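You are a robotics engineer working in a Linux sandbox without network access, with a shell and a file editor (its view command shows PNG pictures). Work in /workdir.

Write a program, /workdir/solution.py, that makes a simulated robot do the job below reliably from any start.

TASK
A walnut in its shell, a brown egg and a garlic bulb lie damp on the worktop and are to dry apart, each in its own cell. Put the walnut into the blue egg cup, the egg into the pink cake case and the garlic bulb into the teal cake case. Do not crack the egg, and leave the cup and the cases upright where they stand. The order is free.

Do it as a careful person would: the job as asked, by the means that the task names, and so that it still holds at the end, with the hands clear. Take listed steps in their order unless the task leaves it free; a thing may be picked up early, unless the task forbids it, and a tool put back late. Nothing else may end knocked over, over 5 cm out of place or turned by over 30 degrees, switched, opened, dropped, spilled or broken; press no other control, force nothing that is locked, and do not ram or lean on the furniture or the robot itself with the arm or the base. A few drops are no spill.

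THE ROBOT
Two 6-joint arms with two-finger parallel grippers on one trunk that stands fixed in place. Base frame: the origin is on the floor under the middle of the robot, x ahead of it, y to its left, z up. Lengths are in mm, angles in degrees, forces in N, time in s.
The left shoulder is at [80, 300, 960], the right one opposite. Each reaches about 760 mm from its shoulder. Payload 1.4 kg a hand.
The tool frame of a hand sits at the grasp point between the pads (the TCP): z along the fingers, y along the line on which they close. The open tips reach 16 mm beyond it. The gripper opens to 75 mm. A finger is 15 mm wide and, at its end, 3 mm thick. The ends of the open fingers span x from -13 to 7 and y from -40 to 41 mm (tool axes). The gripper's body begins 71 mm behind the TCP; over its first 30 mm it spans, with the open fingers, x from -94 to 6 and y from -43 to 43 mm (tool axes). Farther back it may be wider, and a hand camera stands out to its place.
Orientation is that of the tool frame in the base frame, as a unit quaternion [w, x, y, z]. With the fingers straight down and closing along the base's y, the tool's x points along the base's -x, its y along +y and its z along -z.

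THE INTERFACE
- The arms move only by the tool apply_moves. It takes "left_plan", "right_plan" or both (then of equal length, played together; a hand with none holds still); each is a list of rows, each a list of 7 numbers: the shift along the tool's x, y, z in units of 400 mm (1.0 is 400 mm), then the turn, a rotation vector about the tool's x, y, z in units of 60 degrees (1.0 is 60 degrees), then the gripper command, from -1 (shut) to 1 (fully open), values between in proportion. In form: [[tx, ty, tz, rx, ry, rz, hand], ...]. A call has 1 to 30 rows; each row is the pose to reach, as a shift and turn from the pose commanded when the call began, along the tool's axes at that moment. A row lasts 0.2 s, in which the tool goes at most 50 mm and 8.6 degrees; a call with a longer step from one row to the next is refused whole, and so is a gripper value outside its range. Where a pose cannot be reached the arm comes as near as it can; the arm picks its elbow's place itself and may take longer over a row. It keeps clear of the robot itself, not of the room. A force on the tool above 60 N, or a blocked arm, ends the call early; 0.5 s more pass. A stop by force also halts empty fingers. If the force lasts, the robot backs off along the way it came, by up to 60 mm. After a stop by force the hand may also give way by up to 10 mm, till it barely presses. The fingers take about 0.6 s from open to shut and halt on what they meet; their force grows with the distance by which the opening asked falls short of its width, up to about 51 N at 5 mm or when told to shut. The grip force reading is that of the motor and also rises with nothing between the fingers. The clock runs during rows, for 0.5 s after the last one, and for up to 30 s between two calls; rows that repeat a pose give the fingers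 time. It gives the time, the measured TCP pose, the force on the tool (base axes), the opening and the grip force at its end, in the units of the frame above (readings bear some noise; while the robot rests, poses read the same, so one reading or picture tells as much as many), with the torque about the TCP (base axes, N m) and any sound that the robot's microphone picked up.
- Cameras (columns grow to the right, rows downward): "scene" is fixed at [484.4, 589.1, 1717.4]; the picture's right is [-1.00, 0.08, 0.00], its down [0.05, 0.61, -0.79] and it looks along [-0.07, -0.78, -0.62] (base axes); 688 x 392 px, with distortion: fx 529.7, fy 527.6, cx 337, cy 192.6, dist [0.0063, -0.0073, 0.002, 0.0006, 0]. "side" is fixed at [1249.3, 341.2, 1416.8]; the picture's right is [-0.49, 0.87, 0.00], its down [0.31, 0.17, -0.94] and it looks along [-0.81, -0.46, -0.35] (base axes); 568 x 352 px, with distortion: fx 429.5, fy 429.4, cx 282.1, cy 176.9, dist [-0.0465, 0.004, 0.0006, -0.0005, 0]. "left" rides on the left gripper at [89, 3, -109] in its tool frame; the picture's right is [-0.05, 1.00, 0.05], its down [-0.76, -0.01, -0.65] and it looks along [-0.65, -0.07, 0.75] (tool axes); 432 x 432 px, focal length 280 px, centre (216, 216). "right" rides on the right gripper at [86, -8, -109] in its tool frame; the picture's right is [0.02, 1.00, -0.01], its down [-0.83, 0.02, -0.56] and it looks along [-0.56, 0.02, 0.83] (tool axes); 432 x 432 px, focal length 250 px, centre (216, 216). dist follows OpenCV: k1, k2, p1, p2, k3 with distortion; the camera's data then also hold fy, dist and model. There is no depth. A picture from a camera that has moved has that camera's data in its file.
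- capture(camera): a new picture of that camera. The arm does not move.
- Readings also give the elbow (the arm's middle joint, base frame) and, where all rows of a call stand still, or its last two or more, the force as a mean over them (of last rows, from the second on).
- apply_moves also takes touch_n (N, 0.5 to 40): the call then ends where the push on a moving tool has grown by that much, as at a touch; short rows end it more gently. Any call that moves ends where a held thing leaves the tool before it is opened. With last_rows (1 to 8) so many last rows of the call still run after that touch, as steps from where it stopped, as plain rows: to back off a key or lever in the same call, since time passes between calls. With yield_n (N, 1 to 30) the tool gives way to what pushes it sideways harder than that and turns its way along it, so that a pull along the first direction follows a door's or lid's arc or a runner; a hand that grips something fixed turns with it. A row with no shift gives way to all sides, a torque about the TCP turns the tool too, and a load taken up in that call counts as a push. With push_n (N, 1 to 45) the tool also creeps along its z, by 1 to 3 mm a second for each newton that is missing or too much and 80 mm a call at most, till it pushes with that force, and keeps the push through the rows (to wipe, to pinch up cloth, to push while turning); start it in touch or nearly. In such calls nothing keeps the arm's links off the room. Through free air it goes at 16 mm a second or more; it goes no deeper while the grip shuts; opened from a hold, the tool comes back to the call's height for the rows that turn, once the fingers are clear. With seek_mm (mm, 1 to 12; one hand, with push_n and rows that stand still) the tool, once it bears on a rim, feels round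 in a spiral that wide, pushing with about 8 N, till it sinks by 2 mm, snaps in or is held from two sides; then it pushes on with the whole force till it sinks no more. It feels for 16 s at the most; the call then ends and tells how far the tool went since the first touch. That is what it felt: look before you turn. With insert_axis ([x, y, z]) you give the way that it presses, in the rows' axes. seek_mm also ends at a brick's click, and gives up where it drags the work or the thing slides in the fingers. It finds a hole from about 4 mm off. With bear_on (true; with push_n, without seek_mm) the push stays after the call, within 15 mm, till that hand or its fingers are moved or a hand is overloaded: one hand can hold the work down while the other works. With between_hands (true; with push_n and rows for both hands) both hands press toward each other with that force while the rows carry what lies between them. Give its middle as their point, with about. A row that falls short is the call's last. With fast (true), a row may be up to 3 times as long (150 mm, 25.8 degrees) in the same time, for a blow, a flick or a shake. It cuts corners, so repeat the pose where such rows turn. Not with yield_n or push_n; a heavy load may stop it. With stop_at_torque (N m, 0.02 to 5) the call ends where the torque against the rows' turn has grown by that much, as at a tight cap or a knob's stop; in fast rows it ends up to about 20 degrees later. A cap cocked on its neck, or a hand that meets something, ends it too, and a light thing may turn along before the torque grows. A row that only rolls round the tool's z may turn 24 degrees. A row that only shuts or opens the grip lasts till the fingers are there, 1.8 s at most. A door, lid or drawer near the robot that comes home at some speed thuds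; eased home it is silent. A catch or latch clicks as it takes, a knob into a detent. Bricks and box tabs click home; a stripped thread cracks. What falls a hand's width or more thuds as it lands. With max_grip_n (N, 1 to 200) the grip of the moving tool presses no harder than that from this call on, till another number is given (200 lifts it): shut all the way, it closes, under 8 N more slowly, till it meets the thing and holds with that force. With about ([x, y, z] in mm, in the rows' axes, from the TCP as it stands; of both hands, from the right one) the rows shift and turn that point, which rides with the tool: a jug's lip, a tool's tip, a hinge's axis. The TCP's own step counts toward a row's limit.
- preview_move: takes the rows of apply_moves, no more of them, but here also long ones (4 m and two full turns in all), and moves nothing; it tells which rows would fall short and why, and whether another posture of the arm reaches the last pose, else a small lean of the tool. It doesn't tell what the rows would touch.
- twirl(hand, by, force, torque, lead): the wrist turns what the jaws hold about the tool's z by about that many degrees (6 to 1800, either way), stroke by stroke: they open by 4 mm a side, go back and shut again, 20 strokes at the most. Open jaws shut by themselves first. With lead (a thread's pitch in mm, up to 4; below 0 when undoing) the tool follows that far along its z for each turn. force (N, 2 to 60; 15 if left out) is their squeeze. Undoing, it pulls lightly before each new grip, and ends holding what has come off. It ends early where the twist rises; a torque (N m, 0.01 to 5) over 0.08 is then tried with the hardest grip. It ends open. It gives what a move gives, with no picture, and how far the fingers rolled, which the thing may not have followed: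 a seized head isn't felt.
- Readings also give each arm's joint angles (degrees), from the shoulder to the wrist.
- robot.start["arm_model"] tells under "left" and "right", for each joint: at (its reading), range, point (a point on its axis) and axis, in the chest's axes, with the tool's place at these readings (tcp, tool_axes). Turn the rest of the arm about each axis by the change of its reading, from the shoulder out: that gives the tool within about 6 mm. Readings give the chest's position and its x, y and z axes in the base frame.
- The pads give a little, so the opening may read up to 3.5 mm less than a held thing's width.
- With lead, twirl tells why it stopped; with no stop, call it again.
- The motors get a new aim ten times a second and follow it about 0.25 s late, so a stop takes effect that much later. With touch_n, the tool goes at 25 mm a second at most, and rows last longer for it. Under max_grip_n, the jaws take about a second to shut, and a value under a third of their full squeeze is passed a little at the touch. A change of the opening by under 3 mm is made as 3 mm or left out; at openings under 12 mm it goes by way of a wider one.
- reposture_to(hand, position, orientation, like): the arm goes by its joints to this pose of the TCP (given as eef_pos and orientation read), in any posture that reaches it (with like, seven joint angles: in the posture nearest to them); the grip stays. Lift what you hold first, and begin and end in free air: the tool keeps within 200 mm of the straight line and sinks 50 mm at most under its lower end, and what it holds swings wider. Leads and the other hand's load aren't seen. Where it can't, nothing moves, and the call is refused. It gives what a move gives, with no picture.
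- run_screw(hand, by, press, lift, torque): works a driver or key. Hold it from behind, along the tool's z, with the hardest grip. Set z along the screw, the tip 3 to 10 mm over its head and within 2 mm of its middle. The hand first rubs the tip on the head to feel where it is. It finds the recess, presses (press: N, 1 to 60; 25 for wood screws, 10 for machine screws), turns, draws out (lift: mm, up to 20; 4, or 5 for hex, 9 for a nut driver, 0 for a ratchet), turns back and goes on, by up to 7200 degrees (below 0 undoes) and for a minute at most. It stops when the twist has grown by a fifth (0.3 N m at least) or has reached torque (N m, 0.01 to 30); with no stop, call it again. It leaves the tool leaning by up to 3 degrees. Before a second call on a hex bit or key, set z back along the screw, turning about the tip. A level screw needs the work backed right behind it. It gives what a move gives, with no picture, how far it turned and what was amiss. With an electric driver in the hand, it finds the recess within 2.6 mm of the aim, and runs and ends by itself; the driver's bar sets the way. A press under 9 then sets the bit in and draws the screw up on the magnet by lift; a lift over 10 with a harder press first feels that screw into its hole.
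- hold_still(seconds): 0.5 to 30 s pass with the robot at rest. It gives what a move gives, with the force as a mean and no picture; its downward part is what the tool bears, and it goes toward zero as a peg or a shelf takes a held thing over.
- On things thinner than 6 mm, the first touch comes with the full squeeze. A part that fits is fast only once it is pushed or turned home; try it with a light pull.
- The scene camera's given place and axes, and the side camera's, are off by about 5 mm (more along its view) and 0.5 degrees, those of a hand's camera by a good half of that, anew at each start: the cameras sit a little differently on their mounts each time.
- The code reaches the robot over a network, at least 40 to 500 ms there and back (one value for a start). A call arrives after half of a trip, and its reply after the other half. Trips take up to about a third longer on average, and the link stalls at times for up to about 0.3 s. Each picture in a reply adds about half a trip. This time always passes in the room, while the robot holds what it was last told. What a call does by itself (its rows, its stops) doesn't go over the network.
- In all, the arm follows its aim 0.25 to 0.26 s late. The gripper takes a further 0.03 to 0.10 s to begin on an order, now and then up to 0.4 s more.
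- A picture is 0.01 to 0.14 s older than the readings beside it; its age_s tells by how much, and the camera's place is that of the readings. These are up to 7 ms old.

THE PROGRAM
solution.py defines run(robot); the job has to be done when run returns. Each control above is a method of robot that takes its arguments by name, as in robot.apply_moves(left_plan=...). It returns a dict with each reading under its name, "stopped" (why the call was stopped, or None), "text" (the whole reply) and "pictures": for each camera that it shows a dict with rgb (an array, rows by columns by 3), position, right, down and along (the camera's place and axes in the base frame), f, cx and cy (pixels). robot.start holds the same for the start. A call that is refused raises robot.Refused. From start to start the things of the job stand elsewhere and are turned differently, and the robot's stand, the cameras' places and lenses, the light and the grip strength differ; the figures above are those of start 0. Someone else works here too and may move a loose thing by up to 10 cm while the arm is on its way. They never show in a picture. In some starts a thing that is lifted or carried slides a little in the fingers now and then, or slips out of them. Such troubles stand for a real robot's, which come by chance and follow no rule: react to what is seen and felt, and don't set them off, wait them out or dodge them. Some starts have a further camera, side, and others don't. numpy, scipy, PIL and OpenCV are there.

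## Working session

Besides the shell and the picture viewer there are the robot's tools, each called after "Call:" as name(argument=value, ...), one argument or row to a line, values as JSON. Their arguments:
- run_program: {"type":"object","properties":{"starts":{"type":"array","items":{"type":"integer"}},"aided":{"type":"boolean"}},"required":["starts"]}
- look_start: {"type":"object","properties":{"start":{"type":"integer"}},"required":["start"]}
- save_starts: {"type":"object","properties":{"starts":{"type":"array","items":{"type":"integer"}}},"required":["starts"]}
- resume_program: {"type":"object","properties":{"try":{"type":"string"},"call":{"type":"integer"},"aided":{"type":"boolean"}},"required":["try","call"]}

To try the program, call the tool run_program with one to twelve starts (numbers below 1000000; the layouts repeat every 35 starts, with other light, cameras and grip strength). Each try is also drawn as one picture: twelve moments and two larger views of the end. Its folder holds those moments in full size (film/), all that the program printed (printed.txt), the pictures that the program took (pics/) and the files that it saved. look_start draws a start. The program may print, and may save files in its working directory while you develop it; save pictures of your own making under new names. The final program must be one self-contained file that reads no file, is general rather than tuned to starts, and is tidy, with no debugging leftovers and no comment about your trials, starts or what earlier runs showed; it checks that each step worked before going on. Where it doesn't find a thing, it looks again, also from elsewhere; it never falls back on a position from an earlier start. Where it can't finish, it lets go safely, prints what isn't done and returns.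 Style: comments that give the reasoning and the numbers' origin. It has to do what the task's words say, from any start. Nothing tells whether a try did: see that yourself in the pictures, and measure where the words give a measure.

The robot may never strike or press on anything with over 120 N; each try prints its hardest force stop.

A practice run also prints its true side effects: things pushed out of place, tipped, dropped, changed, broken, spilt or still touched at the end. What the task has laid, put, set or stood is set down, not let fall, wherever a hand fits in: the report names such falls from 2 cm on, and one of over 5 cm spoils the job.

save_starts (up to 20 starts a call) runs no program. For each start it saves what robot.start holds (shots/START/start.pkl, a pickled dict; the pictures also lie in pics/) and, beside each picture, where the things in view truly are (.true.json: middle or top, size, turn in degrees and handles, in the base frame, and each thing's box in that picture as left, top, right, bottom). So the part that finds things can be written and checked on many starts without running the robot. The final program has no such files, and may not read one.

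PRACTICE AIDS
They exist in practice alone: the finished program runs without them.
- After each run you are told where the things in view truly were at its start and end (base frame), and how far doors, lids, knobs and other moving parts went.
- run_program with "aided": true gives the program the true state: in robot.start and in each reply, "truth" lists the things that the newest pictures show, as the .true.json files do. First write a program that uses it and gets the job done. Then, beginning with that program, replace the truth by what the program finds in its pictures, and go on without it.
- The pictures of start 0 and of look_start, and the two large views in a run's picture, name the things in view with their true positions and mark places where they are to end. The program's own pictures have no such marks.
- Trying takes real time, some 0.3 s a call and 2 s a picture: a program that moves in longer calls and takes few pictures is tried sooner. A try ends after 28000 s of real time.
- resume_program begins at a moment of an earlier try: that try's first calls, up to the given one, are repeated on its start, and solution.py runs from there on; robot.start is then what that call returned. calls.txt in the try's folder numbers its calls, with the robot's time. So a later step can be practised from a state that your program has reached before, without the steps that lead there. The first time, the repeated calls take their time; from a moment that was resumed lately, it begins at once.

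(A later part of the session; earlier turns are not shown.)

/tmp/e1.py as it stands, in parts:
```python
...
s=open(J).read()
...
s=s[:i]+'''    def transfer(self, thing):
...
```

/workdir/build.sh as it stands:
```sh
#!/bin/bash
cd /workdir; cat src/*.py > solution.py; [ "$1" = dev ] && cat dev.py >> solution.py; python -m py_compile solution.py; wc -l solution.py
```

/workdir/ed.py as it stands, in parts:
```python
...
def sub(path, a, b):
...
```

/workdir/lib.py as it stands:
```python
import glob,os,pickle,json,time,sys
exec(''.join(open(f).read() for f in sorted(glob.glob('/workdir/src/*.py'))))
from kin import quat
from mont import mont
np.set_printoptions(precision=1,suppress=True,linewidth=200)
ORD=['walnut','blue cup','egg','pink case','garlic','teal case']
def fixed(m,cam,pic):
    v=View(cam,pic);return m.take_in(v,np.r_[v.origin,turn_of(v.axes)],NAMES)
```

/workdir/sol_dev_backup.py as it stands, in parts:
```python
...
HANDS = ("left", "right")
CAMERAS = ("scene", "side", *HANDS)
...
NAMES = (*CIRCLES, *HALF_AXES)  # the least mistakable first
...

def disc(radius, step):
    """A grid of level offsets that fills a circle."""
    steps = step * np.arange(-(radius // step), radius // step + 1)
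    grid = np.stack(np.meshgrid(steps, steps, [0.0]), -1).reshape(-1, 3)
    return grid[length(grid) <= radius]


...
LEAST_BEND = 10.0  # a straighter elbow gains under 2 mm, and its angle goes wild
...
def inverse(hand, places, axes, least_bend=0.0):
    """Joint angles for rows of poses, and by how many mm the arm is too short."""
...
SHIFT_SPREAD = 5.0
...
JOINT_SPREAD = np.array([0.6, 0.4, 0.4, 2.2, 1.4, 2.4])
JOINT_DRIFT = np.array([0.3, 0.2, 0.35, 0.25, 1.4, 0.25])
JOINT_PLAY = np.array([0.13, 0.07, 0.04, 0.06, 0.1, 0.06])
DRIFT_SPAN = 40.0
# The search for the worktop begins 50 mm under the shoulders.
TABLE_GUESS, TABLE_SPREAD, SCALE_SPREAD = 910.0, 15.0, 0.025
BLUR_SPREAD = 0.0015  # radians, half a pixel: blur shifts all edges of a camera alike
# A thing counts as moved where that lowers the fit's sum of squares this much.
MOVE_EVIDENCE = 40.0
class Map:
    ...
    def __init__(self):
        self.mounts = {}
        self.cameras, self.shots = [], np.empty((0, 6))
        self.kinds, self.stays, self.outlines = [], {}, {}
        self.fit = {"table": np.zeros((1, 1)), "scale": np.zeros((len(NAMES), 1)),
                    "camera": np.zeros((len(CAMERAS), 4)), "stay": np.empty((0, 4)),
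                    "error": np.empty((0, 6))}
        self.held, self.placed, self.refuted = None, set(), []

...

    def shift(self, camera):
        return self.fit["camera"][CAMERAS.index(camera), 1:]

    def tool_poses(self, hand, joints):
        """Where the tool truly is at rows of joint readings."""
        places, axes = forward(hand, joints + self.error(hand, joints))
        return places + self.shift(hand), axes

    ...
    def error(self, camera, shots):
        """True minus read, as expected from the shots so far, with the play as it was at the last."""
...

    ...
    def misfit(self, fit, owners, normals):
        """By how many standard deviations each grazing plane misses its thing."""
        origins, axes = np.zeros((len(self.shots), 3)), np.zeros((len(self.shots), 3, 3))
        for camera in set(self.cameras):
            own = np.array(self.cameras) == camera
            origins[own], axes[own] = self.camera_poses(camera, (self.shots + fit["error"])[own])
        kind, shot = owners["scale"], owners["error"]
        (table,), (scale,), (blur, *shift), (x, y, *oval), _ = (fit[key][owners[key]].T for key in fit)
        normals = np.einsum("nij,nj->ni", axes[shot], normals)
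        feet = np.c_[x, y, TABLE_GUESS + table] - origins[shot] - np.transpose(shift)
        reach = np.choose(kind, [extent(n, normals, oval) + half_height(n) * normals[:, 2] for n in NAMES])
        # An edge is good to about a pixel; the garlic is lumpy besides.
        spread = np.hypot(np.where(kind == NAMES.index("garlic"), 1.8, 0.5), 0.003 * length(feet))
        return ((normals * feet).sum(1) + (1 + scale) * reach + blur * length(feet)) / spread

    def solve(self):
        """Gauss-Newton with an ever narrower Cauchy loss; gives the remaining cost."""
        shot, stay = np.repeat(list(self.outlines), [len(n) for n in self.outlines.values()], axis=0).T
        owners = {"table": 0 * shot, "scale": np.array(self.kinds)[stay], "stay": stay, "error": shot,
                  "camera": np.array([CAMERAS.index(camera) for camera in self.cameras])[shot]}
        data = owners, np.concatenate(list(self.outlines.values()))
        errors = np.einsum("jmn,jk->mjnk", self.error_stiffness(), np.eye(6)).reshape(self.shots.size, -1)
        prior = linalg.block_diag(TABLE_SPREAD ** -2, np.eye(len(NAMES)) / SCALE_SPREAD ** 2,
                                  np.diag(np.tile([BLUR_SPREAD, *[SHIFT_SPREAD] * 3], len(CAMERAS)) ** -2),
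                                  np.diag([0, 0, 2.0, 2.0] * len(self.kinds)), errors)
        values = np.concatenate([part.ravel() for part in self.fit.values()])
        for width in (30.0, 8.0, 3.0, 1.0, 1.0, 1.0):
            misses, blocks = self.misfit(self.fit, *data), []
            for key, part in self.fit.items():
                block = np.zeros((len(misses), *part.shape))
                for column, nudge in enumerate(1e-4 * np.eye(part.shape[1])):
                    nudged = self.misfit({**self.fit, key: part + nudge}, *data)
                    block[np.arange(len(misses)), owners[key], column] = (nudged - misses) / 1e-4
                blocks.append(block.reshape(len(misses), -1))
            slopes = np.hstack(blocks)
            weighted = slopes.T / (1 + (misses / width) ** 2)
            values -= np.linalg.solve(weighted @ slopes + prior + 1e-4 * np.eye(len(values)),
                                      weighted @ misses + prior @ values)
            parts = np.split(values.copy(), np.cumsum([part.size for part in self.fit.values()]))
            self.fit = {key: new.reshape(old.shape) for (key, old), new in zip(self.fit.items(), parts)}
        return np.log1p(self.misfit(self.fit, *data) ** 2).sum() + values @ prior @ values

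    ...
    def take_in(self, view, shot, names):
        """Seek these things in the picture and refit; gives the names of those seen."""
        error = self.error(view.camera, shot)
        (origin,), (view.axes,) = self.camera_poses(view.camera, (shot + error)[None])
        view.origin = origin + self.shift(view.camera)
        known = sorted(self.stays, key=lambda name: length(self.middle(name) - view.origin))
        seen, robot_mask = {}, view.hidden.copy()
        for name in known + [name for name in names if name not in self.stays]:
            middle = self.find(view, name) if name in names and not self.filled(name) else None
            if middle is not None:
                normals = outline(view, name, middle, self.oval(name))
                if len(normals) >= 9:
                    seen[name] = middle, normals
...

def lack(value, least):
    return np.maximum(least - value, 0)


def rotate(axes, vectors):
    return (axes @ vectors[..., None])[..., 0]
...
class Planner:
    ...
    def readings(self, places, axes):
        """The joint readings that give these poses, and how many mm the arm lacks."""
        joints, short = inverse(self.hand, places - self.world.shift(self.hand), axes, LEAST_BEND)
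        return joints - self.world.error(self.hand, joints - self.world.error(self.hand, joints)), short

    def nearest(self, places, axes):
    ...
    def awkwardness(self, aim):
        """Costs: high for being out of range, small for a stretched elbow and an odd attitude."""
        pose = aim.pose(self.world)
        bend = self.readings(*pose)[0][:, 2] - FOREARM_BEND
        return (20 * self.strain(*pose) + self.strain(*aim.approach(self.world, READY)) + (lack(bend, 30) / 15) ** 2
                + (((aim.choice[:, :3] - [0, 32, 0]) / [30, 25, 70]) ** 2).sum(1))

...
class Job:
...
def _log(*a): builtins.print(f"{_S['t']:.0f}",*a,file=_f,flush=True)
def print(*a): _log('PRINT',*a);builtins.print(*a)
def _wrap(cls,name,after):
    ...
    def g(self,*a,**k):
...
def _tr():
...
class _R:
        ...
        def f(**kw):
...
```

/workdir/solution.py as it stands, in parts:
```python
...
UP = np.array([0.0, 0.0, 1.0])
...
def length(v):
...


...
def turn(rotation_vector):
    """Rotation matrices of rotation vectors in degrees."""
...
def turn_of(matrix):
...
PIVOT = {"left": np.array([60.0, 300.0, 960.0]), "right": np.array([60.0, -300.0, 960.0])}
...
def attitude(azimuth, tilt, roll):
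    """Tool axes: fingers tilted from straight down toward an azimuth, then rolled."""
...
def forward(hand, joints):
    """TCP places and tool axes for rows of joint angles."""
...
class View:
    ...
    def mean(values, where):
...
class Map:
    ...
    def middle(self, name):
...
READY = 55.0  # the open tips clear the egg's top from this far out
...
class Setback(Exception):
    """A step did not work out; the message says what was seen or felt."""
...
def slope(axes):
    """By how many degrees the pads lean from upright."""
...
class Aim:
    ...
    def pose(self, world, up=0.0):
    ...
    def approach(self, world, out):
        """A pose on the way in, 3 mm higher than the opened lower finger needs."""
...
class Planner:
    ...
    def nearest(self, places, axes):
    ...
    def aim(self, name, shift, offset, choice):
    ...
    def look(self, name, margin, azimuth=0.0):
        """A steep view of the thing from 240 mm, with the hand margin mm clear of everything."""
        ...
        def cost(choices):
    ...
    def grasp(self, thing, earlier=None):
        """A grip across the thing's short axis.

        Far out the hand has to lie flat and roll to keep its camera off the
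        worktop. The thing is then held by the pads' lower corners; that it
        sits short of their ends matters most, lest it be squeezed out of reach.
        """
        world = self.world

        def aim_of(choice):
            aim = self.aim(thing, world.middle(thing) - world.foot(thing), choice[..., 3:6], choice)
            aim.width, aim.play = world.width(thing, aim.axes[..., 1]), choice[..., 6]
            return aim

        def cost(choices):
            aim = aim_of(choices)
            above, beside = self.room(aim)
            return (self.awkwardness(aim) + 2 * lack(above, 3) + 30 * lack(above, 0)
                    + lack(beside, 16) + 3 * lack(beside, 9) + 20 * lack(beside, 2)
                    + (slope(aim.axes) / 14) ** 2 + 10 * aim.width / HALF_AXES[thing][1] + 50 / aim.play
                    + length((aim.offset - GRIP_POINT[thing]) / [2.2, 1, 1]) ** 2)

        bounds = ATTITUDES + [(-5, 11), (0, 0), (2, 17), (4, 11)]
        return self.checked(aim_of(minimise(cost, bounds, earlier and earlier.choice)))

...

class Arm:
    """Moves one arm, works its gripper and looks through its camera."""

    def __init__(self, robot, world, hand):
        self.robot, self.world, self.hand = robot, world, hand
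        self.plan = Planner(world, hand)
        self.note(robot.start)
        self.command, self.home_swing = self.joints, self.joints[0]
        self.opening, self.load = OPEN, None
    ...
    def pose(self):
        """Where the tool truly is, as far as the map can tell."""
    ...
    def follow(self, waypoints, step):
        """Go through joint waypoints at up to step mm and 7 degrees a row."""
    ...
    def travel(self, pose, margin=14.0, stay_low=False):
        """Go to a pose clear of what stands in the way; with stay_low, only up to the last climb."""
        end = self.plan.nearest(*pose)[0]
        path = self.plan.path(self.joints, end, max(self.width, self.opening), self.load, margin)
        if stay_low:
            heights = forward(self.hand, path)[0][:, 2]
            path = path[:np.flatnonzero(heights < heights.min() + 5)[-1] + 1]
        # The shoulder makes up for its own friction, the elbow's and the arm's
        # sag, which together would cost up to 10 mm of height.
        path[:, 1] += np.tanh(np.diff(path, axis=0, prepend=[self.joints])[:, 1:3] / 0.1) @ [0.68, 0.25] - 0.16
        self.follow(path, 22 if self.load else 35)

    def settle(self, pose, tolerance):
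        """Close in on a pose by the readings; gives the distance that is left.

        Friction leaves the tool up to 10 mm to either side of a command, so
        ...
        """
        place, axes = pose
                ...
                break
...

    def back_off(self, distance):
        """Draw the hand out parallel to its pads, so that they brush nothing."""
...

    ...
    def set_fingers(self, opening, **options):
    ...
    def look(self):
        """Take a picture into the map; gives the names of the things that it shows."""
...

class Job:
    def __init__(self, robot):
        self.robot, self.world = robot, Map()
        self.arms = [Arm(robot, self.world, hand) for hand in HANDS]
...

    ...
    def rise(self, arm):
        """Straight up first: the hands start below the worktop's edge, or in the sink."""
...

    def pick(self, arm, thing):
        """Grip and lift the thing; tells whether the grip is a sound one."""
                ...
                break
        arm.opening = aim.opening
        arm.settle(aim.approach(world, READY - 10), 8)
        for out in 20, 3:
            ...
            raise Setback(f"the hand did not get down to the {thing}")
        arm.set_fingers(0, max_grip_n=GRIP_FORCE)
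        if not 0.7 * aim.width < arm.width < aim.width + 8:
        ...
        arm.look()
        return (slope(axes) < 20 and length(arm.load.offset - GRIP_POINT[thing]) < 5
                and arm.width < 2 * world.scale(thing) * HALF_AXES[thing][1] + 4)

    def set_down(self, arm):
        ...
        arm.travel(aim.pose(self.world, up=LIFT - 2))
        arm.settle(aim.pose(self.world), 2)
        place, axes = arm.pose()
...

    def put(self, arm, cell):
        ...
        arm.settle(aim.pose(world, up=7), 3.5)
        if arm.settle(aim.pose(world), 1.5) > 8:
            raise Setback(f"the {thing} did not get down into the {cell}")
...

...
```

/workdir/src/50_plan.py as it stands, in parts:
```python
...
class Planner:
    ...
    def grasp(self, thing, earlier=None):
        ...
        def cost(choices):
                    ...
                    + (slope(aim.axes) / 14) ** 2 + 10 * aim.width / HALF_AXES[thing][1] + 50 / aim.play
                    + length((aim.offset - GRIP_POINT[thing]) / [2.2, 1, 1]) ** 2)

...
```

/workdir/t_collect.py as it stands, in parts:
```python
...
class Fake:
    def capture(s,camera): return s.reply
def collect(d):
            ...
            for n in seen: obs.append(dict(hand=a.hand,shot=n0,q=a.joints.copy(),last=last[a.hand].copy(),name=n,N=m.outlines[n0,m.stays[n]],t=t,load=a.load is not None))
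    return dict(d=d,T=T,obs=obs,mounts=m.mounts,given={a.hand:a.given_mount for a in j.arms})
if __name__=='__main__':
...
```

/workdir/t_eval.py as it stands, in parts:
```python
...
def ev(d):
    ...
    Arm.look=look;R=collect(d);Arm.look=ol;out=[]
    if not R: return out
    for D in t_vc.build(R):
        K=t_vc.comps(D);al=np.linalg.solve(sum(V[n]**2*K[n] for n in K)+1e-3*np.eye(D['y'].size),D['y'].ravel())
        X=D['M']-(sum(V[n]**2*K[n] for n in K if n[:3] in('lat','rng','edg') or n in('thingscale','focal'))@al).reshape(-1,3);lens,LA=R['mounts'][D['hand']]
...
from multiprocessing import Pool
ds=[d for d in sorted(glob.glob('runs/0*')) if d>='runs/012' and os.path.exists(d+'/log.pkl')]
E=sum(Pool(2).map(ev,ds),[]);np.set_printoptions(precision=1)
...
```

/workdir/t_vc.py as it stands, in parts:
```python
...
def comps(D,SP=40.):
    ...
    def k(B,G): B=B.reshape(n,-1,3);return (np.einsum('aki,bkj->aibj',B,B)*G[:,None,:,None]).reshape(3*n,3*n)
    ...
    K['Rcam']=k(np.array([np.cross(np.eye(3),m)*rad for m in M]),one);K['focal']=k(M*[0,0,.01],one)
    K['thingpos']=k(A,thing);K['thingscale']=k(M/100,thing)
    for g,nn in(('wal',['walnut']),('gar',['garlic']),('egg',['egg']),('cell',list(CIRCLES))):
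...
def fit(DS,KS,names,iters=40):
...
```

View /workdir/v/a.png

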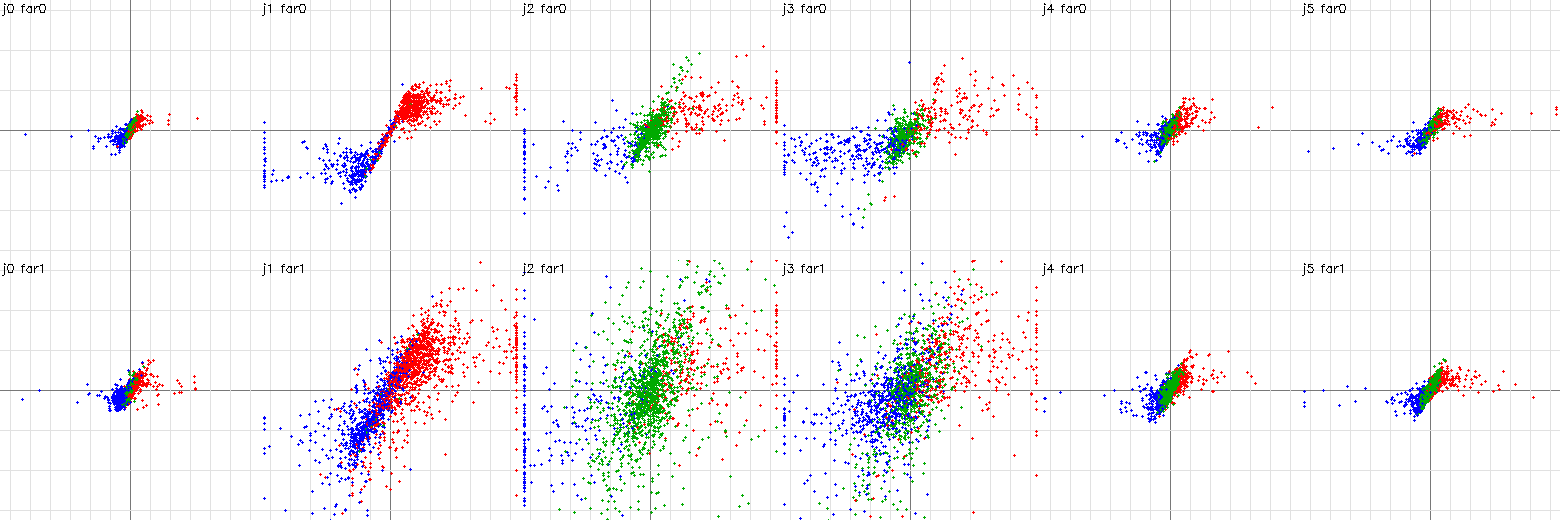

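```bash
cd /workdir && cat ed.py; cat x_set.py | cut -c1-240; mkdir -p old/src19 && cp src/* old/src19/ && python - <<'E'
from ed import *
sub('40_map','''DRIFT_SPAN = 40.0
''','''DRIFT_SPAN = 40.0
# As the elbow straightens past 42 degrees (97 % of the arm's length), the hand
# strays from its reading by a further 0.3 mm a degree.
STRETCHED, STRETCH_SPREAD = 42.0, 0.32
''')
sub('40_map','np.zeros((len(CAMERAS), 4))','np.zeros((len(CAMERAS), 7))')
sub('40_map','JOINT_DRIFT = np.array([0.3, 0.2, 0.35, 0.25, 1.4, 0.25])','JOINT_DRIFT = np.array([0.3, 0.2, 0.2, 0.25, 0.9, 0.3])')
sub('40_map','''    def shift(self, camera):
        return self.fit["camera"][CAMERAS.index(camera), 1:]
''','''    def shift(self, camera, shots, fit=None):
        """How far the camera is out of place as a whole at rows of shots."""
        steady, growing = (fit or self.fit)["camera"][CAMERAS.index(camera), 1:].reshape(2, 3)
        return steady + growing * lack(shots[..., 2:3], STRETCHED) * (camera in HANDS)
''')
sub('40_map','places + self.shift(hand), axes','places + self.shift(hand, joints), axes')
sub('40_map','''(self.shots + fit["error"])[own])
''','''(self.shots + fit["error"])[own])
            origins[own] += self.shift(camera, self.shots[own], fit)
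''')
sub('40_map','(blur, *shift)','(blur, *_)')
sub('40_map',' - origins[shot] - np.transpose(shift)',' - origins[shot]')
sub('40_map','''        prior = linalg.block_diag(TABLE_SPREAD ** -2, np.eye(len(NAMES)) / SCALE_SPREAD ** 2,
                                  np.diag(np.tile([BLUR_SPREAD, *[SHIFT_SPREAD] * 3], len(CAMERAS)) ** -2),
''','''        cameras = np.array([BLUR_SPREAD, *[SHIFT_SPREAD] * 3, *[STRETCH_SPREAD] * 3] * len(CAMERAS))
        prior = linalg.block_diag(TABLE_SPREAD ** -2, np.eye(len(NAMES)) / SCALE_SPREAD ** 2, np.diag(cameras ** -2),
''')
sub('40_map','origin + self.shift(view.camera)','origin + self.shift(view.camera, shot)')
sub('50_plan','''def lack(value, least):
    return np.maximum(least - value, 0)


''','')
sub('10_things','''def disc(''','''def lack(value, least):
    return np.maximum(least - value, 0)


def disc(''')
sub('50_plan','''        joints, short = inverse(self.hand, places - self.world.shift(self.hand), axes, LEAST_BEND)
        return joints - self.world.error(self.hand, joints - self.world.error(self.hand, joints)), short
''','''        joints, short = inverse(self.hand, places, axes, LEAST_BEND)
        for _ in range(3):
            true, short = inverse(self.hand, places - self.world.shift(self.hand, joints), axes, LEAST_BEND)
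            joints = true - self.world.error(self.hand, joints)
        return joints, short
''')
sub('50_plan','(lack(bend, 30) / 15) ** 2','(lack(bend, 30) / 9) ** 2')
E
./build.sh; time python t_eval.py
```

```text
import os
os.chdir('/workdir')
def sub(path, a, b):
    s=open(path).read(); assert s.count(a)==1,(path,a,s.count(a)); open(path,'w').write(s.replace(a,b))
def between(path,a,b,new):
    s=open(path).read(); i=s.index(a); j=s.index(b,i); open(path,'w').write(s[:i]+new+s[j:])

def settle2(self, pose, tolerance, gain=0.7, ff=0.0):
    end = self.plan.nearest(*pose)[0]
    for count in range(10):
        read, told, goal = forward(self.hand, [self.joints, self.command, end])[0]
        allowed = tolerance + 0.25 * count
        chosen = np.eye(6)[[0, 1, 3]]
        levers = forward(self.hand, self.joints + chosen)[0] - read
        angles = np.linalg.solve(levers.T, goal - read)
        step = angles * (np.abs(angles) * length(levers) > allowed / 2) @ chosen
        askew = end - self.joints - step
        if max(abs(askew[1:4].sum()), *np.abs(askew[4:])) > 3:
            step = end - self.joints
            if ff:
                c = self.command + gain*step; t = self.joints + gain*step
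                c2 = t.copy(); c2[1] += np.tanh(gain*step[1:3] / 0.1) @ [0.68, 0.25] - 0.16
                if np.abs(step[1:3]).min()>1.5: c[1:3]=c2[1:3]
                self.follow([c],14); continue
        elif length(goal - read) < allowed:
            break
        self.follow([self.command + gain * step], 14)
    return length(self.pose()[0] - pose[0])
def _run(robot):
    j=Job(robot);a=j.arms[1];j.rise(a);rs=np.random.default_rng(1);Z=[]
    op=Arm.play
    def play(s,*x,**k): op(s,*x,**k);Z.append(s.pose()[0][2])
    Arm.play=play;res={}
    for i in range(14):
        r=rs.uniform(400,740);tilt=np.interp(r,[560,640,700,745],[32,46,60,70]);az=rs.uniform(0,25)
        A=attitude(az,tilt,0.);p=PIVOT['right']+turn(az*UP)@[r-8,0,100]
        for nm,f in(('old',Arm.settle),('new',settle2),('ff',lambda *x:settle2(*x,ff=1))):
            q=p+turn(az*UP)@[-60,rs.uniform(-60,60),0]
            for w in(q,p+12*UP):
                e=a.plan.nearest(w,A);e[:,1]+=np.tanh((e-a.joints)[:,1:3]/.1)@[.68,.25]-.16;a.follow(e,22)
            Z.clear();f(a,(p+7*UP,A),3.5);f(a,(p,A),1.5);g=forward('right',a.plan.nearest(p,A))[0][0]
            res.setdefault(nm,[]).append((len(Z),length(a.pose()[0]-g),min(Z+[1e4])-g[2]))
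    for nm,v in res.items(): v=np.array(v);print(nm,'calls',v[:,0].mean().round(1),'err',v[:,1].mean().round(1),v[:,1].max().round(1),'dips',np.sort(v[:,2])[:6])
1335 solution.py
walnut 20 [ 0.3 -0.1 -0.7] [0.9 0.3 1.6] 5.0
blue cup 22 [0.  0.  0.1] [0.3 0.1 0.9] 2.2
egg 59 [ 0.2 -0.  -0. ] [1.5 0.6 1.4] 5.0
pink case 18 [-0.4  0.   1. ] [0.4 0.1 0.8] 3.5
garlic 16 [ 0.4 -0.2 -0.7] [0.9 0.3 1.6] 4.3
teal case 15 [ 0.5 -0.1 -1.1] [0.4 0.2 1. ] 3.8
[]Traceback (most recent call last):
  File "<stdin>", line 2, in <module>
  File "/workdir/ed.py", line 4, in sub
    s=open(path).read(); assert s.count(a)==1,(path,a,s.count(a)); open(path,'w').write(s.replace(a,b))
      ~~~~^^^^^^
FileNotFoundError: [Errno 2] No such file or directory: '40_map'

real	3m8.303s
user	6m10.530s
sys	0m2.398s
```

```bash
cd /workdir && cat > ed.py <<'E'
import os
os.chdir('/workdir')
P=lambda p: p if p.endswith('.py') else f'src/{p}.py'
def sub(path, a, b):
    path=P(path);s=open(path).read(); assert s.count(a)==1,(path,a,s.count(a)); open(path,'w').write(s.replace(a,b))
def between(path,a,b,new):
    path=P(path);s=open(path).read(); i=s.index(a); j=s.index(b,i); open(path,'w').write(s[:i]+new+s[j:])
E
python - <<'E'
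from ed import *
sub('40_map','''DRIFT_SPAN = 40.0
''','''DRIFT_SPAN = 40.0
# As the elbow straightens past 42 degrees (97 % of the arm's length), the hand
# strays from its reading by a further 0.3 mm a degree.
STRETCHED, STRETCH_SPREAD = 42.0, 0.32
''')
sub('40_map','np.zeros((len(CAMERAS), 4))','np.zeros((len(CAMERAS), 7))')
sub('40_map','JOINT_DRIFT = np.array([0.3, 0.2, 0.35, 0.25, 1.4, 0.25])','JOINT_DRIFT = np.array([0.3, 0.2, 0.2, 0.25, 0.9, 0.3])')
sub('40_map','''    def shift(self, camera):
        return self.fit["camera"][CAMERAS.index(camera), 1:]
''','''    def shift(self, camera, shots, fit=None):
        """How far the camera is out of place as a whole at rows of shots."""
        steady, growing = (fit or self.fit)["camera"][CAMERAS.index(camera), 1:].reshape(2, 3)
        return steady + growing * lack(shots[..., 2:3], STRETCHED) * (camera in HANDS)
''')
sub('40_map','places + self.shift(hand), axes','places + self.shift(hand, joints), axes')
sub('40_map','''(self.shots + fit["error"])[own])
''','''(self.shots + fit["error"])[own])
            origins[own] += self.shift(camera, self.shots[own], fit)
''')
sub('40_map','(blur, *shift)','(blur, *_)')
sub('40_map',' - origins[shot] - np.transpose(shift)',' - origins[shot]')
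sub('40_map','''        prior = linalg.block_diag(TABLE_SPREAD ** -2, np.eye(len(NAMES)) / SCALE_SPREAD ** 2,
                                  np.diag(np.tile([BLUR_SPREAD, *[SHIFT_SPREAD] * 3], len(CAMERAS)) ** -2),
''','''        cameras = np.array([BLUR_SPREAD, *[SHIFT_SPREAD] * 3, *[STRETCH_SPREAD] * 3] * len(CAMERAS))
        prior = linalg.block_diag(TABLE_SPREAD ** -2, np.eye(len(NAMES)) / SCALE_SPREAD ** 2, np.diag(cameras ** -2),
''')
sub('40_map','origin + self.shift(view.camera)','origin + self.shift(view.camera, shot)')
sub('50_plan','''def lack(value, least):
    return np.maximum(least - value, 0)


''','')
sub('10_things','''def disc(''','''def lack(value, least):
    return np.maximum(least - value, 0)


def disc(''')
sub('50_plan','''        joints, short = inverse(self.hand, places - self.world.shift(self.hand), axes, LEAST_BEND)
        return joints - self.world.error(self.hand, joints - self.world.error(self.hand, joints)), short
''','''        joints, short = inverse(self.hand, places, axes, LEAST_BEND)
        for _ in range(3):
            true, short = inverse(self.hand, places - self.world.shift(self.hand, joints), axes, LEAST_BEND)
            joints = true - self.world.error(self.hand, joints)
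        return joints, short
''')
sub('50_plan','(lack(bend, 30) / 15) ** 2','(lack(bend, 30) / 9) ** 2')
# evaluation oracle with the stretch term
sub('t_vc.py',"    K['thingpos']=k(A,thing)","    g=np.repeat(np.maximum(42-Q[:,2],0)/14,3);K['FT']=K['Tbase']*np.outer(g,g)\n    K['thingpos']=k(A,thing)")
sub('t_eval.py',"d>='runs/012'","d>='runs/015'")
sub('t_eval.py',"    if not R: return out\n","    if not R: return out\n    if '101' in d: print(d,R['stays'])\n")
sub('t_collect.py',"return dict(d=d,","return dict(d=d,stays=[NAMES[k] for k in m.kinds],")
E
./build.sh; rm V.pkl; time python t_eval.py
```

```text
1344 solution.py
runs/015_start101 ['pink case', 'teal case', 'blue cup', 'egg', 'walnut', 'garlic']
runs/016_start101 ['pink case', 'teal case', 'blue cup', 'egg', 'walnut', 'garlic']
runs/017_start101 ['pink case', 'teal case', 'blue cup', 'egg', 'walnut', 'garlic']
runs/018_start101 ['pink case', 'teal case', 'blue cup', 'egg', 'walnut', 'garlic']
runs/019_start101 ['pink case', 'teal case', 'blue cup', 'egg', 'walnut', 'garlic']
walnut 9 [ 0.2 -0.2 -0.5] [1.1 0.2 2. ] 3.9
blue cup 9 [ 0.1 -0.  -0.1] [0.4 0.  1. ] 1.8
egg 29 [ 0.3 -0.1 -0.5] [0.8 0.3 1.4] 3.9
pink case 5 [-0.4  0.   1. ] [0.3 0.1 0.6] 2.1
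garlic 4 [ 0.3 -0.4 -0.7] [0.8 0.2 1.5] 2.5
teal case 9 [ 0.5  0.  -1.2] [0.3 0.2 0.9] 3.5
[]
real	1m23.649s
user	2m43.852s
sys	0m1.045s
```

```bash
cd /workdir && python - <<'E'
from ed import *
between('60_move','    def settle(','    def back_off','''    def settle(self, pose, tolerance, slack=3.0):
        """Close in on a pose by the readings; gives the distance that is left.

        Friction leaves the tool up to 10 mm to either side of a command, so
        each step covers only 70 % of the way. Each joint that moves adds its
        scatter, so as few move as will do while the tool is within slack degrees.
        """
        place, axes = pose
        few = np.eye(6)[[0, 1, 3]]
        for count in range(10):
            end, allowed = self.plan.nearest(place, axes)[0], tolerance + 0.25 * count
            read, told, goal = forward(self.hand, [self.joints, self.command, end])[0]
            if read[2] > max(told[2] + 18, goal[2]):
                # So far above its command it bears on something, with some 5 N: press no harder.
                end = self.plan.nearest(place + (read[2] - goal[2]) * UP, axes)[0]
                goal = forward(self.hand, end)[0][0]
            levers = forward(self.hand, self.joints + few)[0] - read
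            angles = np.linalg.lstsq(levers.T, goal - read, rcond=None)[0]
            step = angles * (np.abs(angles) * length(levers) > allowed / 2) @ few
            askew = end - self.joints - step
            if max(abs(askew[1:4].sum()), *np.abs(askew[4:])) > slack + 0.1 * count:
                step = end - self.joints
            elif length(goal - read) < allowed:
                break
            # The shoulder sticks till its command leads it by its friction: take most of that up at once.
            way, lead = np.sign(step[1]), (self.command - self.joints)[1:3] @ [1, 0.5] + SAG
            self.follow([self.command + 0.7 * step + few[1] * way * lack(way * lead, TAKE * FRICTION[0])], 14)
        return length(self.pose()[0] - place)

''')
sub('60_move','''class Arm:''','''# Degrees by which the shoulder and the elbow stop short of their commands, and
# by which the shoulder sags; together they make up to 10 mm of height.
FRICTION, SAG = (0.7, 0.25), 0.16
TAKE = 0.7


class Arm:''')
sub('60_move','''        # The shoulder makes up for its own friction, the elbow's and the arm's
        # sag, which together would cost up to 10 mm of height.
''','''        # The shoulder alone makes up for the height that friction and sag would cost.
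''')
sub('60_move','@ [0.68, 0.25] - 0.16','@ FRICTION - SAG')
E
cat > x_set.py <<'E'

def _run(robot):
    global TAKE
    j=Job(robot);a=j.arms[1];j.rise(a);rs=np.random.default_rng(1);Z=[]
    op=Arm.play
    def play(s,*x,**k): op(s,*x,**k);Z.append(s.pose()[0][2])
    Arm.play=play;res={}
    for i in range(16):
        far=i>=11;r=rs.uniform(400,720);tilt=np.interp(r,[540,620,690,745],[32,46,60,70]);az=rs.uniform(0,25);roll=0.;da=0
        if far: r=rs.uniform(772,783);tilt=75.5;roll=-60.;da=18
        A=attitude(az+da,tilt,roll);A0=attitude(az+da,tilt+rs.uniform(-3,3)*(1-far),roll);p=PIVOT['right']+turn(az*UP)@[r-8,0,-35];R=turn(-12*np.cross(UP,turn(az*UP)[:,0]))
        p=PIVOT['right']+R@(p-PIVOT['right']);A=R@A;A0=R@A0
        for nm,TAKE,s1,s2 in((('f0/3',0,3,3),('f.7/3',.7,3,3),('f.7/1',.7,1,1),('f1/1',1,1,1)) if far else (('0/3',0,3,3),('0/6',0,3,6),('.7/6',.7,3,6),('1/6',1,3,6))):
            q=p+turn(az*UP)@[-60,rs.uniform(-60,60),0]
            for w in(q,p+12*UP-far*turn(az*UP)@[15,0,0]):
                e=a.plan.nearest(w,A0);e[:,1]+=np.tanh((e-a.joints)[:,1:3]/.1)@[.68,.25]-.16;a.follow(e,22)
            Z.clear();a.settle((p+7*UP-far*turn(az*UP)@[5,0,0],A),3.5,s1);a.settle((p,A),1.5,s2);g=forward('right',a.plan.nearest(p,A))[0][0]
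            res.setdefault(nm,[]).append((len(Z),length(a.pose()[0]-g),min(Z+[1e4])-g[2],length(turn_of(a.pose()[1]@A.T)),a.joints[2]))
    for nm,v in res.items(): v=np.array(v);print(nm,'calls',v[:,0].mean().round(1),'err',v[:,1].mean().round(1),v[:,1].max().round(1),'dips',np.sort(v[:,2])[:4],'askew',v[:,3].mean().round(1),v[:,3].max().round(1))
    print(v[:,4])
E
./build.sh dev; cat x_set.py >> solution.py
```

```text
1435 solution.py
```

Call:
run_program(
  starts=[86,13],
  aided=true,
)

```text
start 86: the program ran to its end; ended at 471 s after 386 calls; force stops 0; side effects: none; picture: runs/023_start86/film.png
truly, at the start (base frame, mm): walnut middle [796.0, -49.0, 915.0], turned 3.0 degrees; egg cup middle [736.0, 15.0, 924.0], turned 175.0 degrees; egg middle [716.0, -125.0, 921.0], turned -41.0 degrees; silicone cake case middle [538.0, -129.0, 916.0], turned -150.0 degrees; garlic middle [586.0, -316.0, 920.0], turned -136.0 degrees; silicone cake case middle [789.0, -308.0, 916.0], turned 178.0 degrees; dishwasher start button middle [424.0, -383.0, 763.0], slid to -0.0 (shut 0.0, open 2.0); dishwasher program dial middle [411.0, -133.0, 769.0], turned to 0.0 degrees (shut 0.0, open 240.0); checked tea towel middle [450.0, 237.0, 591.0], its own corners [[451.0, 334.0, 345.0], [459.0, 141.0, 337.0], [459.0, 133.0, 521.0], [456.0, 331.0, 519.0]], 4% lying open; right sink cupboard door middle [519.0, 350.0, 492.0], turned to 0.0 degrees (shut 0.0, open 80.0); dishwasher door middle [459.0, -217.0, 459.0], turned to -0.0 degrees (shut 0.0, open 88.0)
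truly, at the end (base frame, mm): walnut middle [796.0, -49.0, 915.0], turned 3.0 degrees; egg cup middle [736.0, 15.0, 924.0], turned 175.0 degrees; egg middle [716.0, -125.0, 921.0], turned -41.0 degrees; silicone cake case middle [538.0, -129.0, 916.0], turned -150.0 degrees; garlic middle [586.0, -316.0, 920.0], turned -136.0 degrees; silicone cake case middle [789.0, -308.0, 916.0], turned 178.0 degrees; green tea jar middle [933.0, -383.0, 959.0], turned -145.0 degrees; checked tea towel middle [450.0, 237.0, 591.0], its own corners [[451.0, 334.0, 345.0], [459.0, 141.0, 337.0], [459.0, 133.0, 521.0], [456.0, 331.0, 519.0]], 4% lying open; kitchen roll middle [1085.0, -344.0, 1014.0], turned -99.0 degrees; cocoa nibs jar middle [943.0, -484.0, 971.0], turned -84.0 degrees; dishwasher power button middle [418.0, -33.0, 763.0], slid to -0.0 (shut 0.0, open 2.0); right sink cupboard door middle [519.0, 350.0, 492.0], turned to 0.0 degrees (shut 0.0, open 80.0)
truly, parts that move: dishwasher start button slides from 0 (shut) to 2 (open) mm: -0 at the start, -0 to -0 on the way, -0 at the end; dishwasher program dial turns from 0 (shut) to 240 (open) degrees: 0 at the start, 0 to 0 on the way, 0 at the end; right sink cupboard door turns from 0 (shut) to 80 (open) degrees: 0 at the start, 0 to 0 on the way, 0 at the end; dishwasher door turns from 0 (shut) to 88 (open) degrees: -0 at the start, -0 to -0 on the way, -0 at the end; dishwasher power button slides from 0 (shut) to 2 (open) mm: -0 at the start, -0 to -0 on the way, -0 at the end
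0/3 calls 3.8 err 1.0 1.7 dips [-5.3 -2.7 -1.2 -0.5] askew 1.3 2.6
0/6 calls 4.0 err 1.4 2.5 dips [-2.4 -2.  -1.1 -1.1] askew 1.8 4.0
.7/6 calls 3.6 err 1.3 2.0 dips [-1.8 -1.3 -1.   0.4] askew 1.8 3.8
1/6 calls 3.2 err 1.1 2.0 dips [-2.  -1.1 -0.5 -0.1] askew 1.7 4.1
f0/3 calls 4.8 err 1.5 2.4 dips [-6.1 -3.6 -2.1  0.5] askew 1.0 2.4
f.7/3 calls 5.2 err 1.0 1.6 dips [-7.3 -5.  -0.8  0.9] askew 1.1 2.3
f.7/1 calls 4.6 err 1.4 1.9 dips [-4.8 -2.3 -1.7 -1.4] askew 0.6 0.8
f1/1 calls 4.4 err 1.1 2.0 dips [-6.8 -4.3 -0.1  0.4] askew 0.4 0.7
[23.1 26.6 24.8 23.3 25.1]

start 13: the program ran to its end; ended at 400 s after 397 calls; force stops 0; side effects: none; picture: runs/023_start13/film.png
truly, at the start (base frame, mm): walnut middle [649.0, -74.0, 918.0], turned 26.0 degrees; egg cup middle [512.0, 87.0, 927.0], turned -130.0 degrees; egg middle [710.0, -234.0, 924.0], turned -8.0 degrees; silicone cake case middle [479.0, -279.0, 918.0], turned 11.0 degrees; garlic middle [551.0, -242.0, 923.0], turned 83.0 degrees; silicone cake case middle [566.0, -370.0, 918.0], turned 41.0 degrees; dishwasher start button middle [327.0, -388.0, 765.0], slid to -0.0 (shut 0.0, open 2.0); dishwasher program dial middle [301.0, -139.0, 771.0], turned to 0.0 degrees (shut 0.0, open 240.0); checked tea towel middle [321.0, 233.0, 593.0], its own corners [[316.0, 329.0, 347.0], [334.0, 138.0, 339.0], [335.0, 129.0, 523.0], [321.0, 327.0, 521.0]], 4% lying open; right sink cupboard door middle [384.0, 349.0, 494.0], turned to 0.0 degrees (shut 0.0, open 80.0); dishwasher door middle [353.0, -220.0, 461.0], turned to -0.0 degrees (shut 0.0, open 88.0)
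truly, at the end (base frame, mm): walnut middle [649.0, -74.0, 918.0], turned 26.0 degrees; egg cup middle [512.0, 87.0, 927.0], turned -130.0 degrees; egg middle [710.0, -234.0, 924.0], turned -8.0 degrees; silicone cake case middle [479.0, -279.0, 918.0], turned 11.0 degrees; garlic middle [551.0, -242.0, 923.0], turned 83.0 degrees; silicone cake case middle [566.0, -370.0, 918.0], turned 41.0 degrees; kitchen roll middle [901.0, -269.0, 1016.0], turned -54.0 degrees; green tea jar middle [853.0, -363.0, 961.0], turned -69.0 degrees; cocoa nibs jar middle [894.0, -460.0, 973.0], turned -89.0 degrees; checked tea towel middle [321.0, 233.0, 593.0], its own corners [[316.0, 329.0, 347.0], [334.0, 138.0, 339.0], [335.0, 129.0, 523.0], [321.0, 327.0, 521.0]], 4% lying open; chia seeds pouch middle [995.0, -508.0, 996.0], turned -86.0 degrees; enamel jug middle [1131.0, -276.0, 1291.0], turned -111.0 degrees; right sink cupboard door middle [384.0, 349.0, 494.0], turned to 0.0 degrees (shut 0.0, open 80.0); butter dish lid middle [796.0, -620.0, 970.0], turned -117.0 degrees; dried berries pouch middle [927.0, -605.0, 1006.0], turned -92.0 degrees; butter dish middle [796.0, -620.0, 934.0], turned -117.0 degrees
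truly, parts that move: dishwasher start button slides from 0 (shut) to 2 (open) mm: -0 at the start, -0 to -0 on the way, -0 at the end; dishwasher program dial turns from 0 (shut) to 240 (open) degrees: 0 at the start, 0 to 0 on the way, 0 at the end; right sink cupboard door turns from 0 (shut) to 80 (open) degrees: 0 at the start, 0 to 0 on the way, 0 at the end; dishwasher door turns from 0 (shut) to 88 (open) degrees: -0 at the start, -0 to -0 on the way, -0 at the end
0/3 calls 4.5 err 1.5 2.1 dips [-8.  -3.9 -2.3 -2.1] askew 1.4 2.8
0/6 calls 3.6 err 1.5 2.2 dips [-1.8 -1.6 -1.1  0.1] askew 1.7 4.1
.7/6 calls 3.5 err 1.4 2.2 dips [-2.2 -1.3 -1.  -0.8] askew 1.9 3.9
1/6 calls 3.0 err 1.2 1.6 dips [-3.5 -1.4 -0.5 -0.5] askew 1.7 3.6
f0/3 calls 6.0 err 1.9 3.1 dips [-12.3  -6.3  -3.   -2.6] askew 1.2 2.3
f.7/3 calls 4.6 err 1.5 2.3 dips [-4.4 -4.1 -1.4  0.4] askew 1.2 2.5
f.7/1 calls 6.0 err 1.4 2.2 dips [-7.9 -7.6 -2.6 -1.9] askew 0.4 0.6
f1/1 calls 4.6 err 1.6 2.0 dips [-8.2 -5.3  0.5  1. ] askew 0.3 0.4
[24.4 20.5 22.7 26.2 23.3]
```

```bash
cd /workdir && python - <<'E'
from ed import *
sub('60_move','TAKE = 0.7\n','')
sub('60_move','TAKE * FRICTION[0]','0.7 * FRICTION[0]')
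between('70_job','''        arm.opening = aim.opening
''','''        arm.set_fingers(0, max_grip_n''','''        self.close_in(arm, aim)
''')
sub('70_job','''    def pick(self''','''    def close_in(self, arm, aim):
        """Bring the open fingers round the thing in stages, with a look at each."""
        world, rolled = self.world, slope(aim.axes) > ROLLED
        # A flat hand has its body within millimetres of the worktop.
        slack = 1.0 if aim.choice[1] > 50 else 3.0
        arm.opening = aim.opening
        arm.settle(aim.approach(world, READY - 10), 8)
        for out in (20, 3, 0) if rolled else (20, 3):
            if out == 0:
                # The lower finger has to draw in, or the hand would stand on it.
                aim.play = 3.5
                arm.set_fingers(aim.opening)
            before = world.middle(aim.name)
            arm.settle(aim.approach(world, out), 4 if out else 2, slack)
            arm.look()
            if length(world.middle(aim.name) - before) > 9:
                raise Setback(f"the {aim.name} moved as the hand came down")
        if rolled:
            arm.settle(aim.pose(world, up=4), 1.5, slack)
        if arm.settle(aim.pose(world), 1.5, 2 * slack) > 9:
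            raise Setback(f"the hand did not get down to the {aim.name}")

    def pick(self''')
sub('70_job','slope(axes) < 20 and','slope(axes) < ROLLED and')
sub('70_job','''

class Job:''','''
ROLLED = 20.0  # pads that lean more than this hold a thing by their lower edges


class Job:''')
sub('70_job','if arm.settle(aim.pose(world), 1.5) > 8:','''# No turn of the wrist now: that may overshoot, and an egg breaks where it tips its case.
        if arm.settle(aim.pose(world), 1.5, slack=7) > 8:''')
sub('70_job','arm.settle(aim.pose(self.world), 2)','arm.settle(aim.pose(self.world), 2, slack=7)')
E
cat t_plan.py | cut -c1-200; for w in 2.2 1.6 1.2; do ./build.sh >/dev/null; sed -i "s/\[2.2, 1, 1\]/[$w, 1, 1]/; s/(2, 17), (4, 11)/(2, 18), (4, 11)/" solution.py; echo $w; python t_plan.py 16 31 | grep -i "walnut" | cut -c1-220; done
```

```text
from lib import *
class Fake: pass
def setup(s):
    d=pickle.load(open(f'shots/{s}/start.pkl','rb'));T=json.load(open(f'shots/{s}/pics/000_scene.true.json'))['things'][:6]
    r=Fake();r.start=d;j=Job(r);m=j.world;m.fit['table'][0,0]=T[0]['foot_top_z'][0]-TABLE_GUESS
    for n,t in zip(ORD,T):
        m.begin_stay(n,t['centre']);y=np.radians(2*t['yaw']);m.fit['stay'][-1,2:]=np.cos(y),np.sin(y)
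    return j,m
def I(v): return ','.join(str(int(round(x))) for x in v)
Planner.checked=lambda s,a:a
if __name__=='__main__':
  for s in map(int,sys.argv[1:]):
    j,m=setup(s)
    for th in sorted(JOBS,key=lambda n:(lambda r:(r<670,r))(min(j.distance(a,n) for a in j.arms))):
        c=JOBS[th];a=min(j.arms,key=lambda a:max(j.distance(a,n) for n in(th,c)));t0=time.time()
        def info(g,w,ig):
            p=g.pose(m);P=(p[0][None],p[1][None]);return f"{length((m.foot(g.name)+g.shift-PIVOT[a.hand])[:2]):.0f} [{I(g.choice)}] sl{slope(g.axes):.0f} st{a.plan.strain(*P)[0]:.0f} gap {I(np.ravel(a
        def carry(p0,p1):
            r=a.plan.path(a.plan.readings(*p0)[0][0],a.plan.readings(*p1)[0][0],w,L,14);P,A=forward(a.hand,r);h=(P+A@L.offset)[:,2]-m.table-half_height(th)
            return f"high {length(np.diff(P[:,:2],axis=0))[h[1:]>20].sum():.0f}mm max {h.max():.0f}"
        g=a.plan.grasp(th);op=g.width;w=m.width(th,g.axes[:,1]);o=info(g,op,th);L=Load(th,g.offset,g.axes,m.oval(th));p0=g.pose(m,11);mid=m.middle(th);del m.stays[th]
        poor=slope(g.axes)>20 or w>2*HALF_AXES[th][1]+5 or length(g.offset-GRIP_POINT[th])>5;x=''
        if poor:
            q=a.plan.rest(L,mid,w);x='REST '+info(q,w+7,None)+' '+carry(p0,q.pose(m,up=9));p0=q.pose(m,up=9)
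        L.offset=np.array(GRIP_POINT[th],float);r=a.plan.release(L,c,w);y=carry(p0,r.pose(m,12))
        if poor or th=='egg' and int(y.split()[1][:-2])>110 or slope(r.axes)>15 or len(sys.argv)<5: print(s,th[:3],a.hand[0],o,f'w{w:.0f}',x,'|',info(r,w+LET_GO,None),y,f'{time.time()-t0:.1f}')
        m.placed.add(th)
2.2
1.6
1.2
```

```bash
cd /workdir && for w in 2.2 1.6 1.2; do ./build.sh >/dev/null; sed -i "s/\[2.2, 1, 1\]/[$w, 1, 1]/; s/(2, 17), (4, 11)/(2, 18), (4, 11)/" solution.py; echo $w; python t_plan.py 16 31 | grep " wal " | cut -c1-90; done; sed -i "s/\[2.2, 1, 1\]/[1.6, 1, 1]/; s/(2, 17), (4, 11)/(2, 18), (4, 11)/" src/50_plan.py
cat > x_far.py <<'E'

_k=[0]
def _shot(s,r,a,t):
    if s.pose()[0][2]-s.world.table<42 and s.width<40:
        rep=s.robot.capture(camera=s.hand);im=rep['pictures'][s.hand]['rgb'][100:260,136:296].copy();im=cv2.resize(im,None,fx=1.4,fy=1.4,interpolation=cv2.INTER_CUBIC);_k[0]+=1
        p,A=s.pose();x=(s.world.middle('walnut')-p)@A if 'walnut' in s.world.stays else np.zeros(3)
        cv2.putText(im,f"{_k[0]} w{s.width:.0f} {x.round()}",(4,16),0,.5,(255,0,0),2);cv2.imwrite(f'x{_k[0]:03d}.png',im[...,::-1]);_log('X',_k[0],x,s.width,_tr())
_wrap(Arm,'settle',_shot);_wrap(Arm,'set_fingers',_shot)
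def _end(*a): raise SystemError
_wrap(Job,'set_down',lambda *a:(print('FETCHED'),_end()))
Job.put=Job.recover=_end
_nt=Job.next_thing
def _next(s):
    return 'walnut'
if 1: Job.next_thing=_next
traceback.format_exc=lambda f=traceback.format_exc:'' if 'SystemError' in f() else f()
E
./build.sh dev; cat x_far.py >> solution.py
```

```text
2.2
16 wal r 778 [-16,74,64,10,0,16,10] sl60 st0 gap 0,2 w29 REST 568 [2,33,2,-175,-162,0] sl1
31 wal r 745 [13,68,-49,8,0,10,11] sl44 st0 gap 0,36 w29 REST 569 [-12,35,1,-169,-46,0] sl
1.6
16 wal r 778 [-16,74,64,10,0,16,10] sl60 st0 gap 0,2 w29 REST 568 [2,33,2,-175,-162,0] sl1
31 wal r 745 [13,68,-49,8,0,10,11] sl44 st0 gap 0,36 w29 REST 569 [-12,35,1,-169,-46,0] sl
1.2
16 wal r 778 [-16,74,64,10,0,16,10] sl60 st0 gap 0,2 w29 REST 568 [2,33,2,-175,-162,0] sl1
31 wal r 745 [13,68,-49,8,0,10,11] sl44 st0 gap 0,36 w29 REST 569 [-12,35,1,-169,-46,0] sl
1445 solution.py
```

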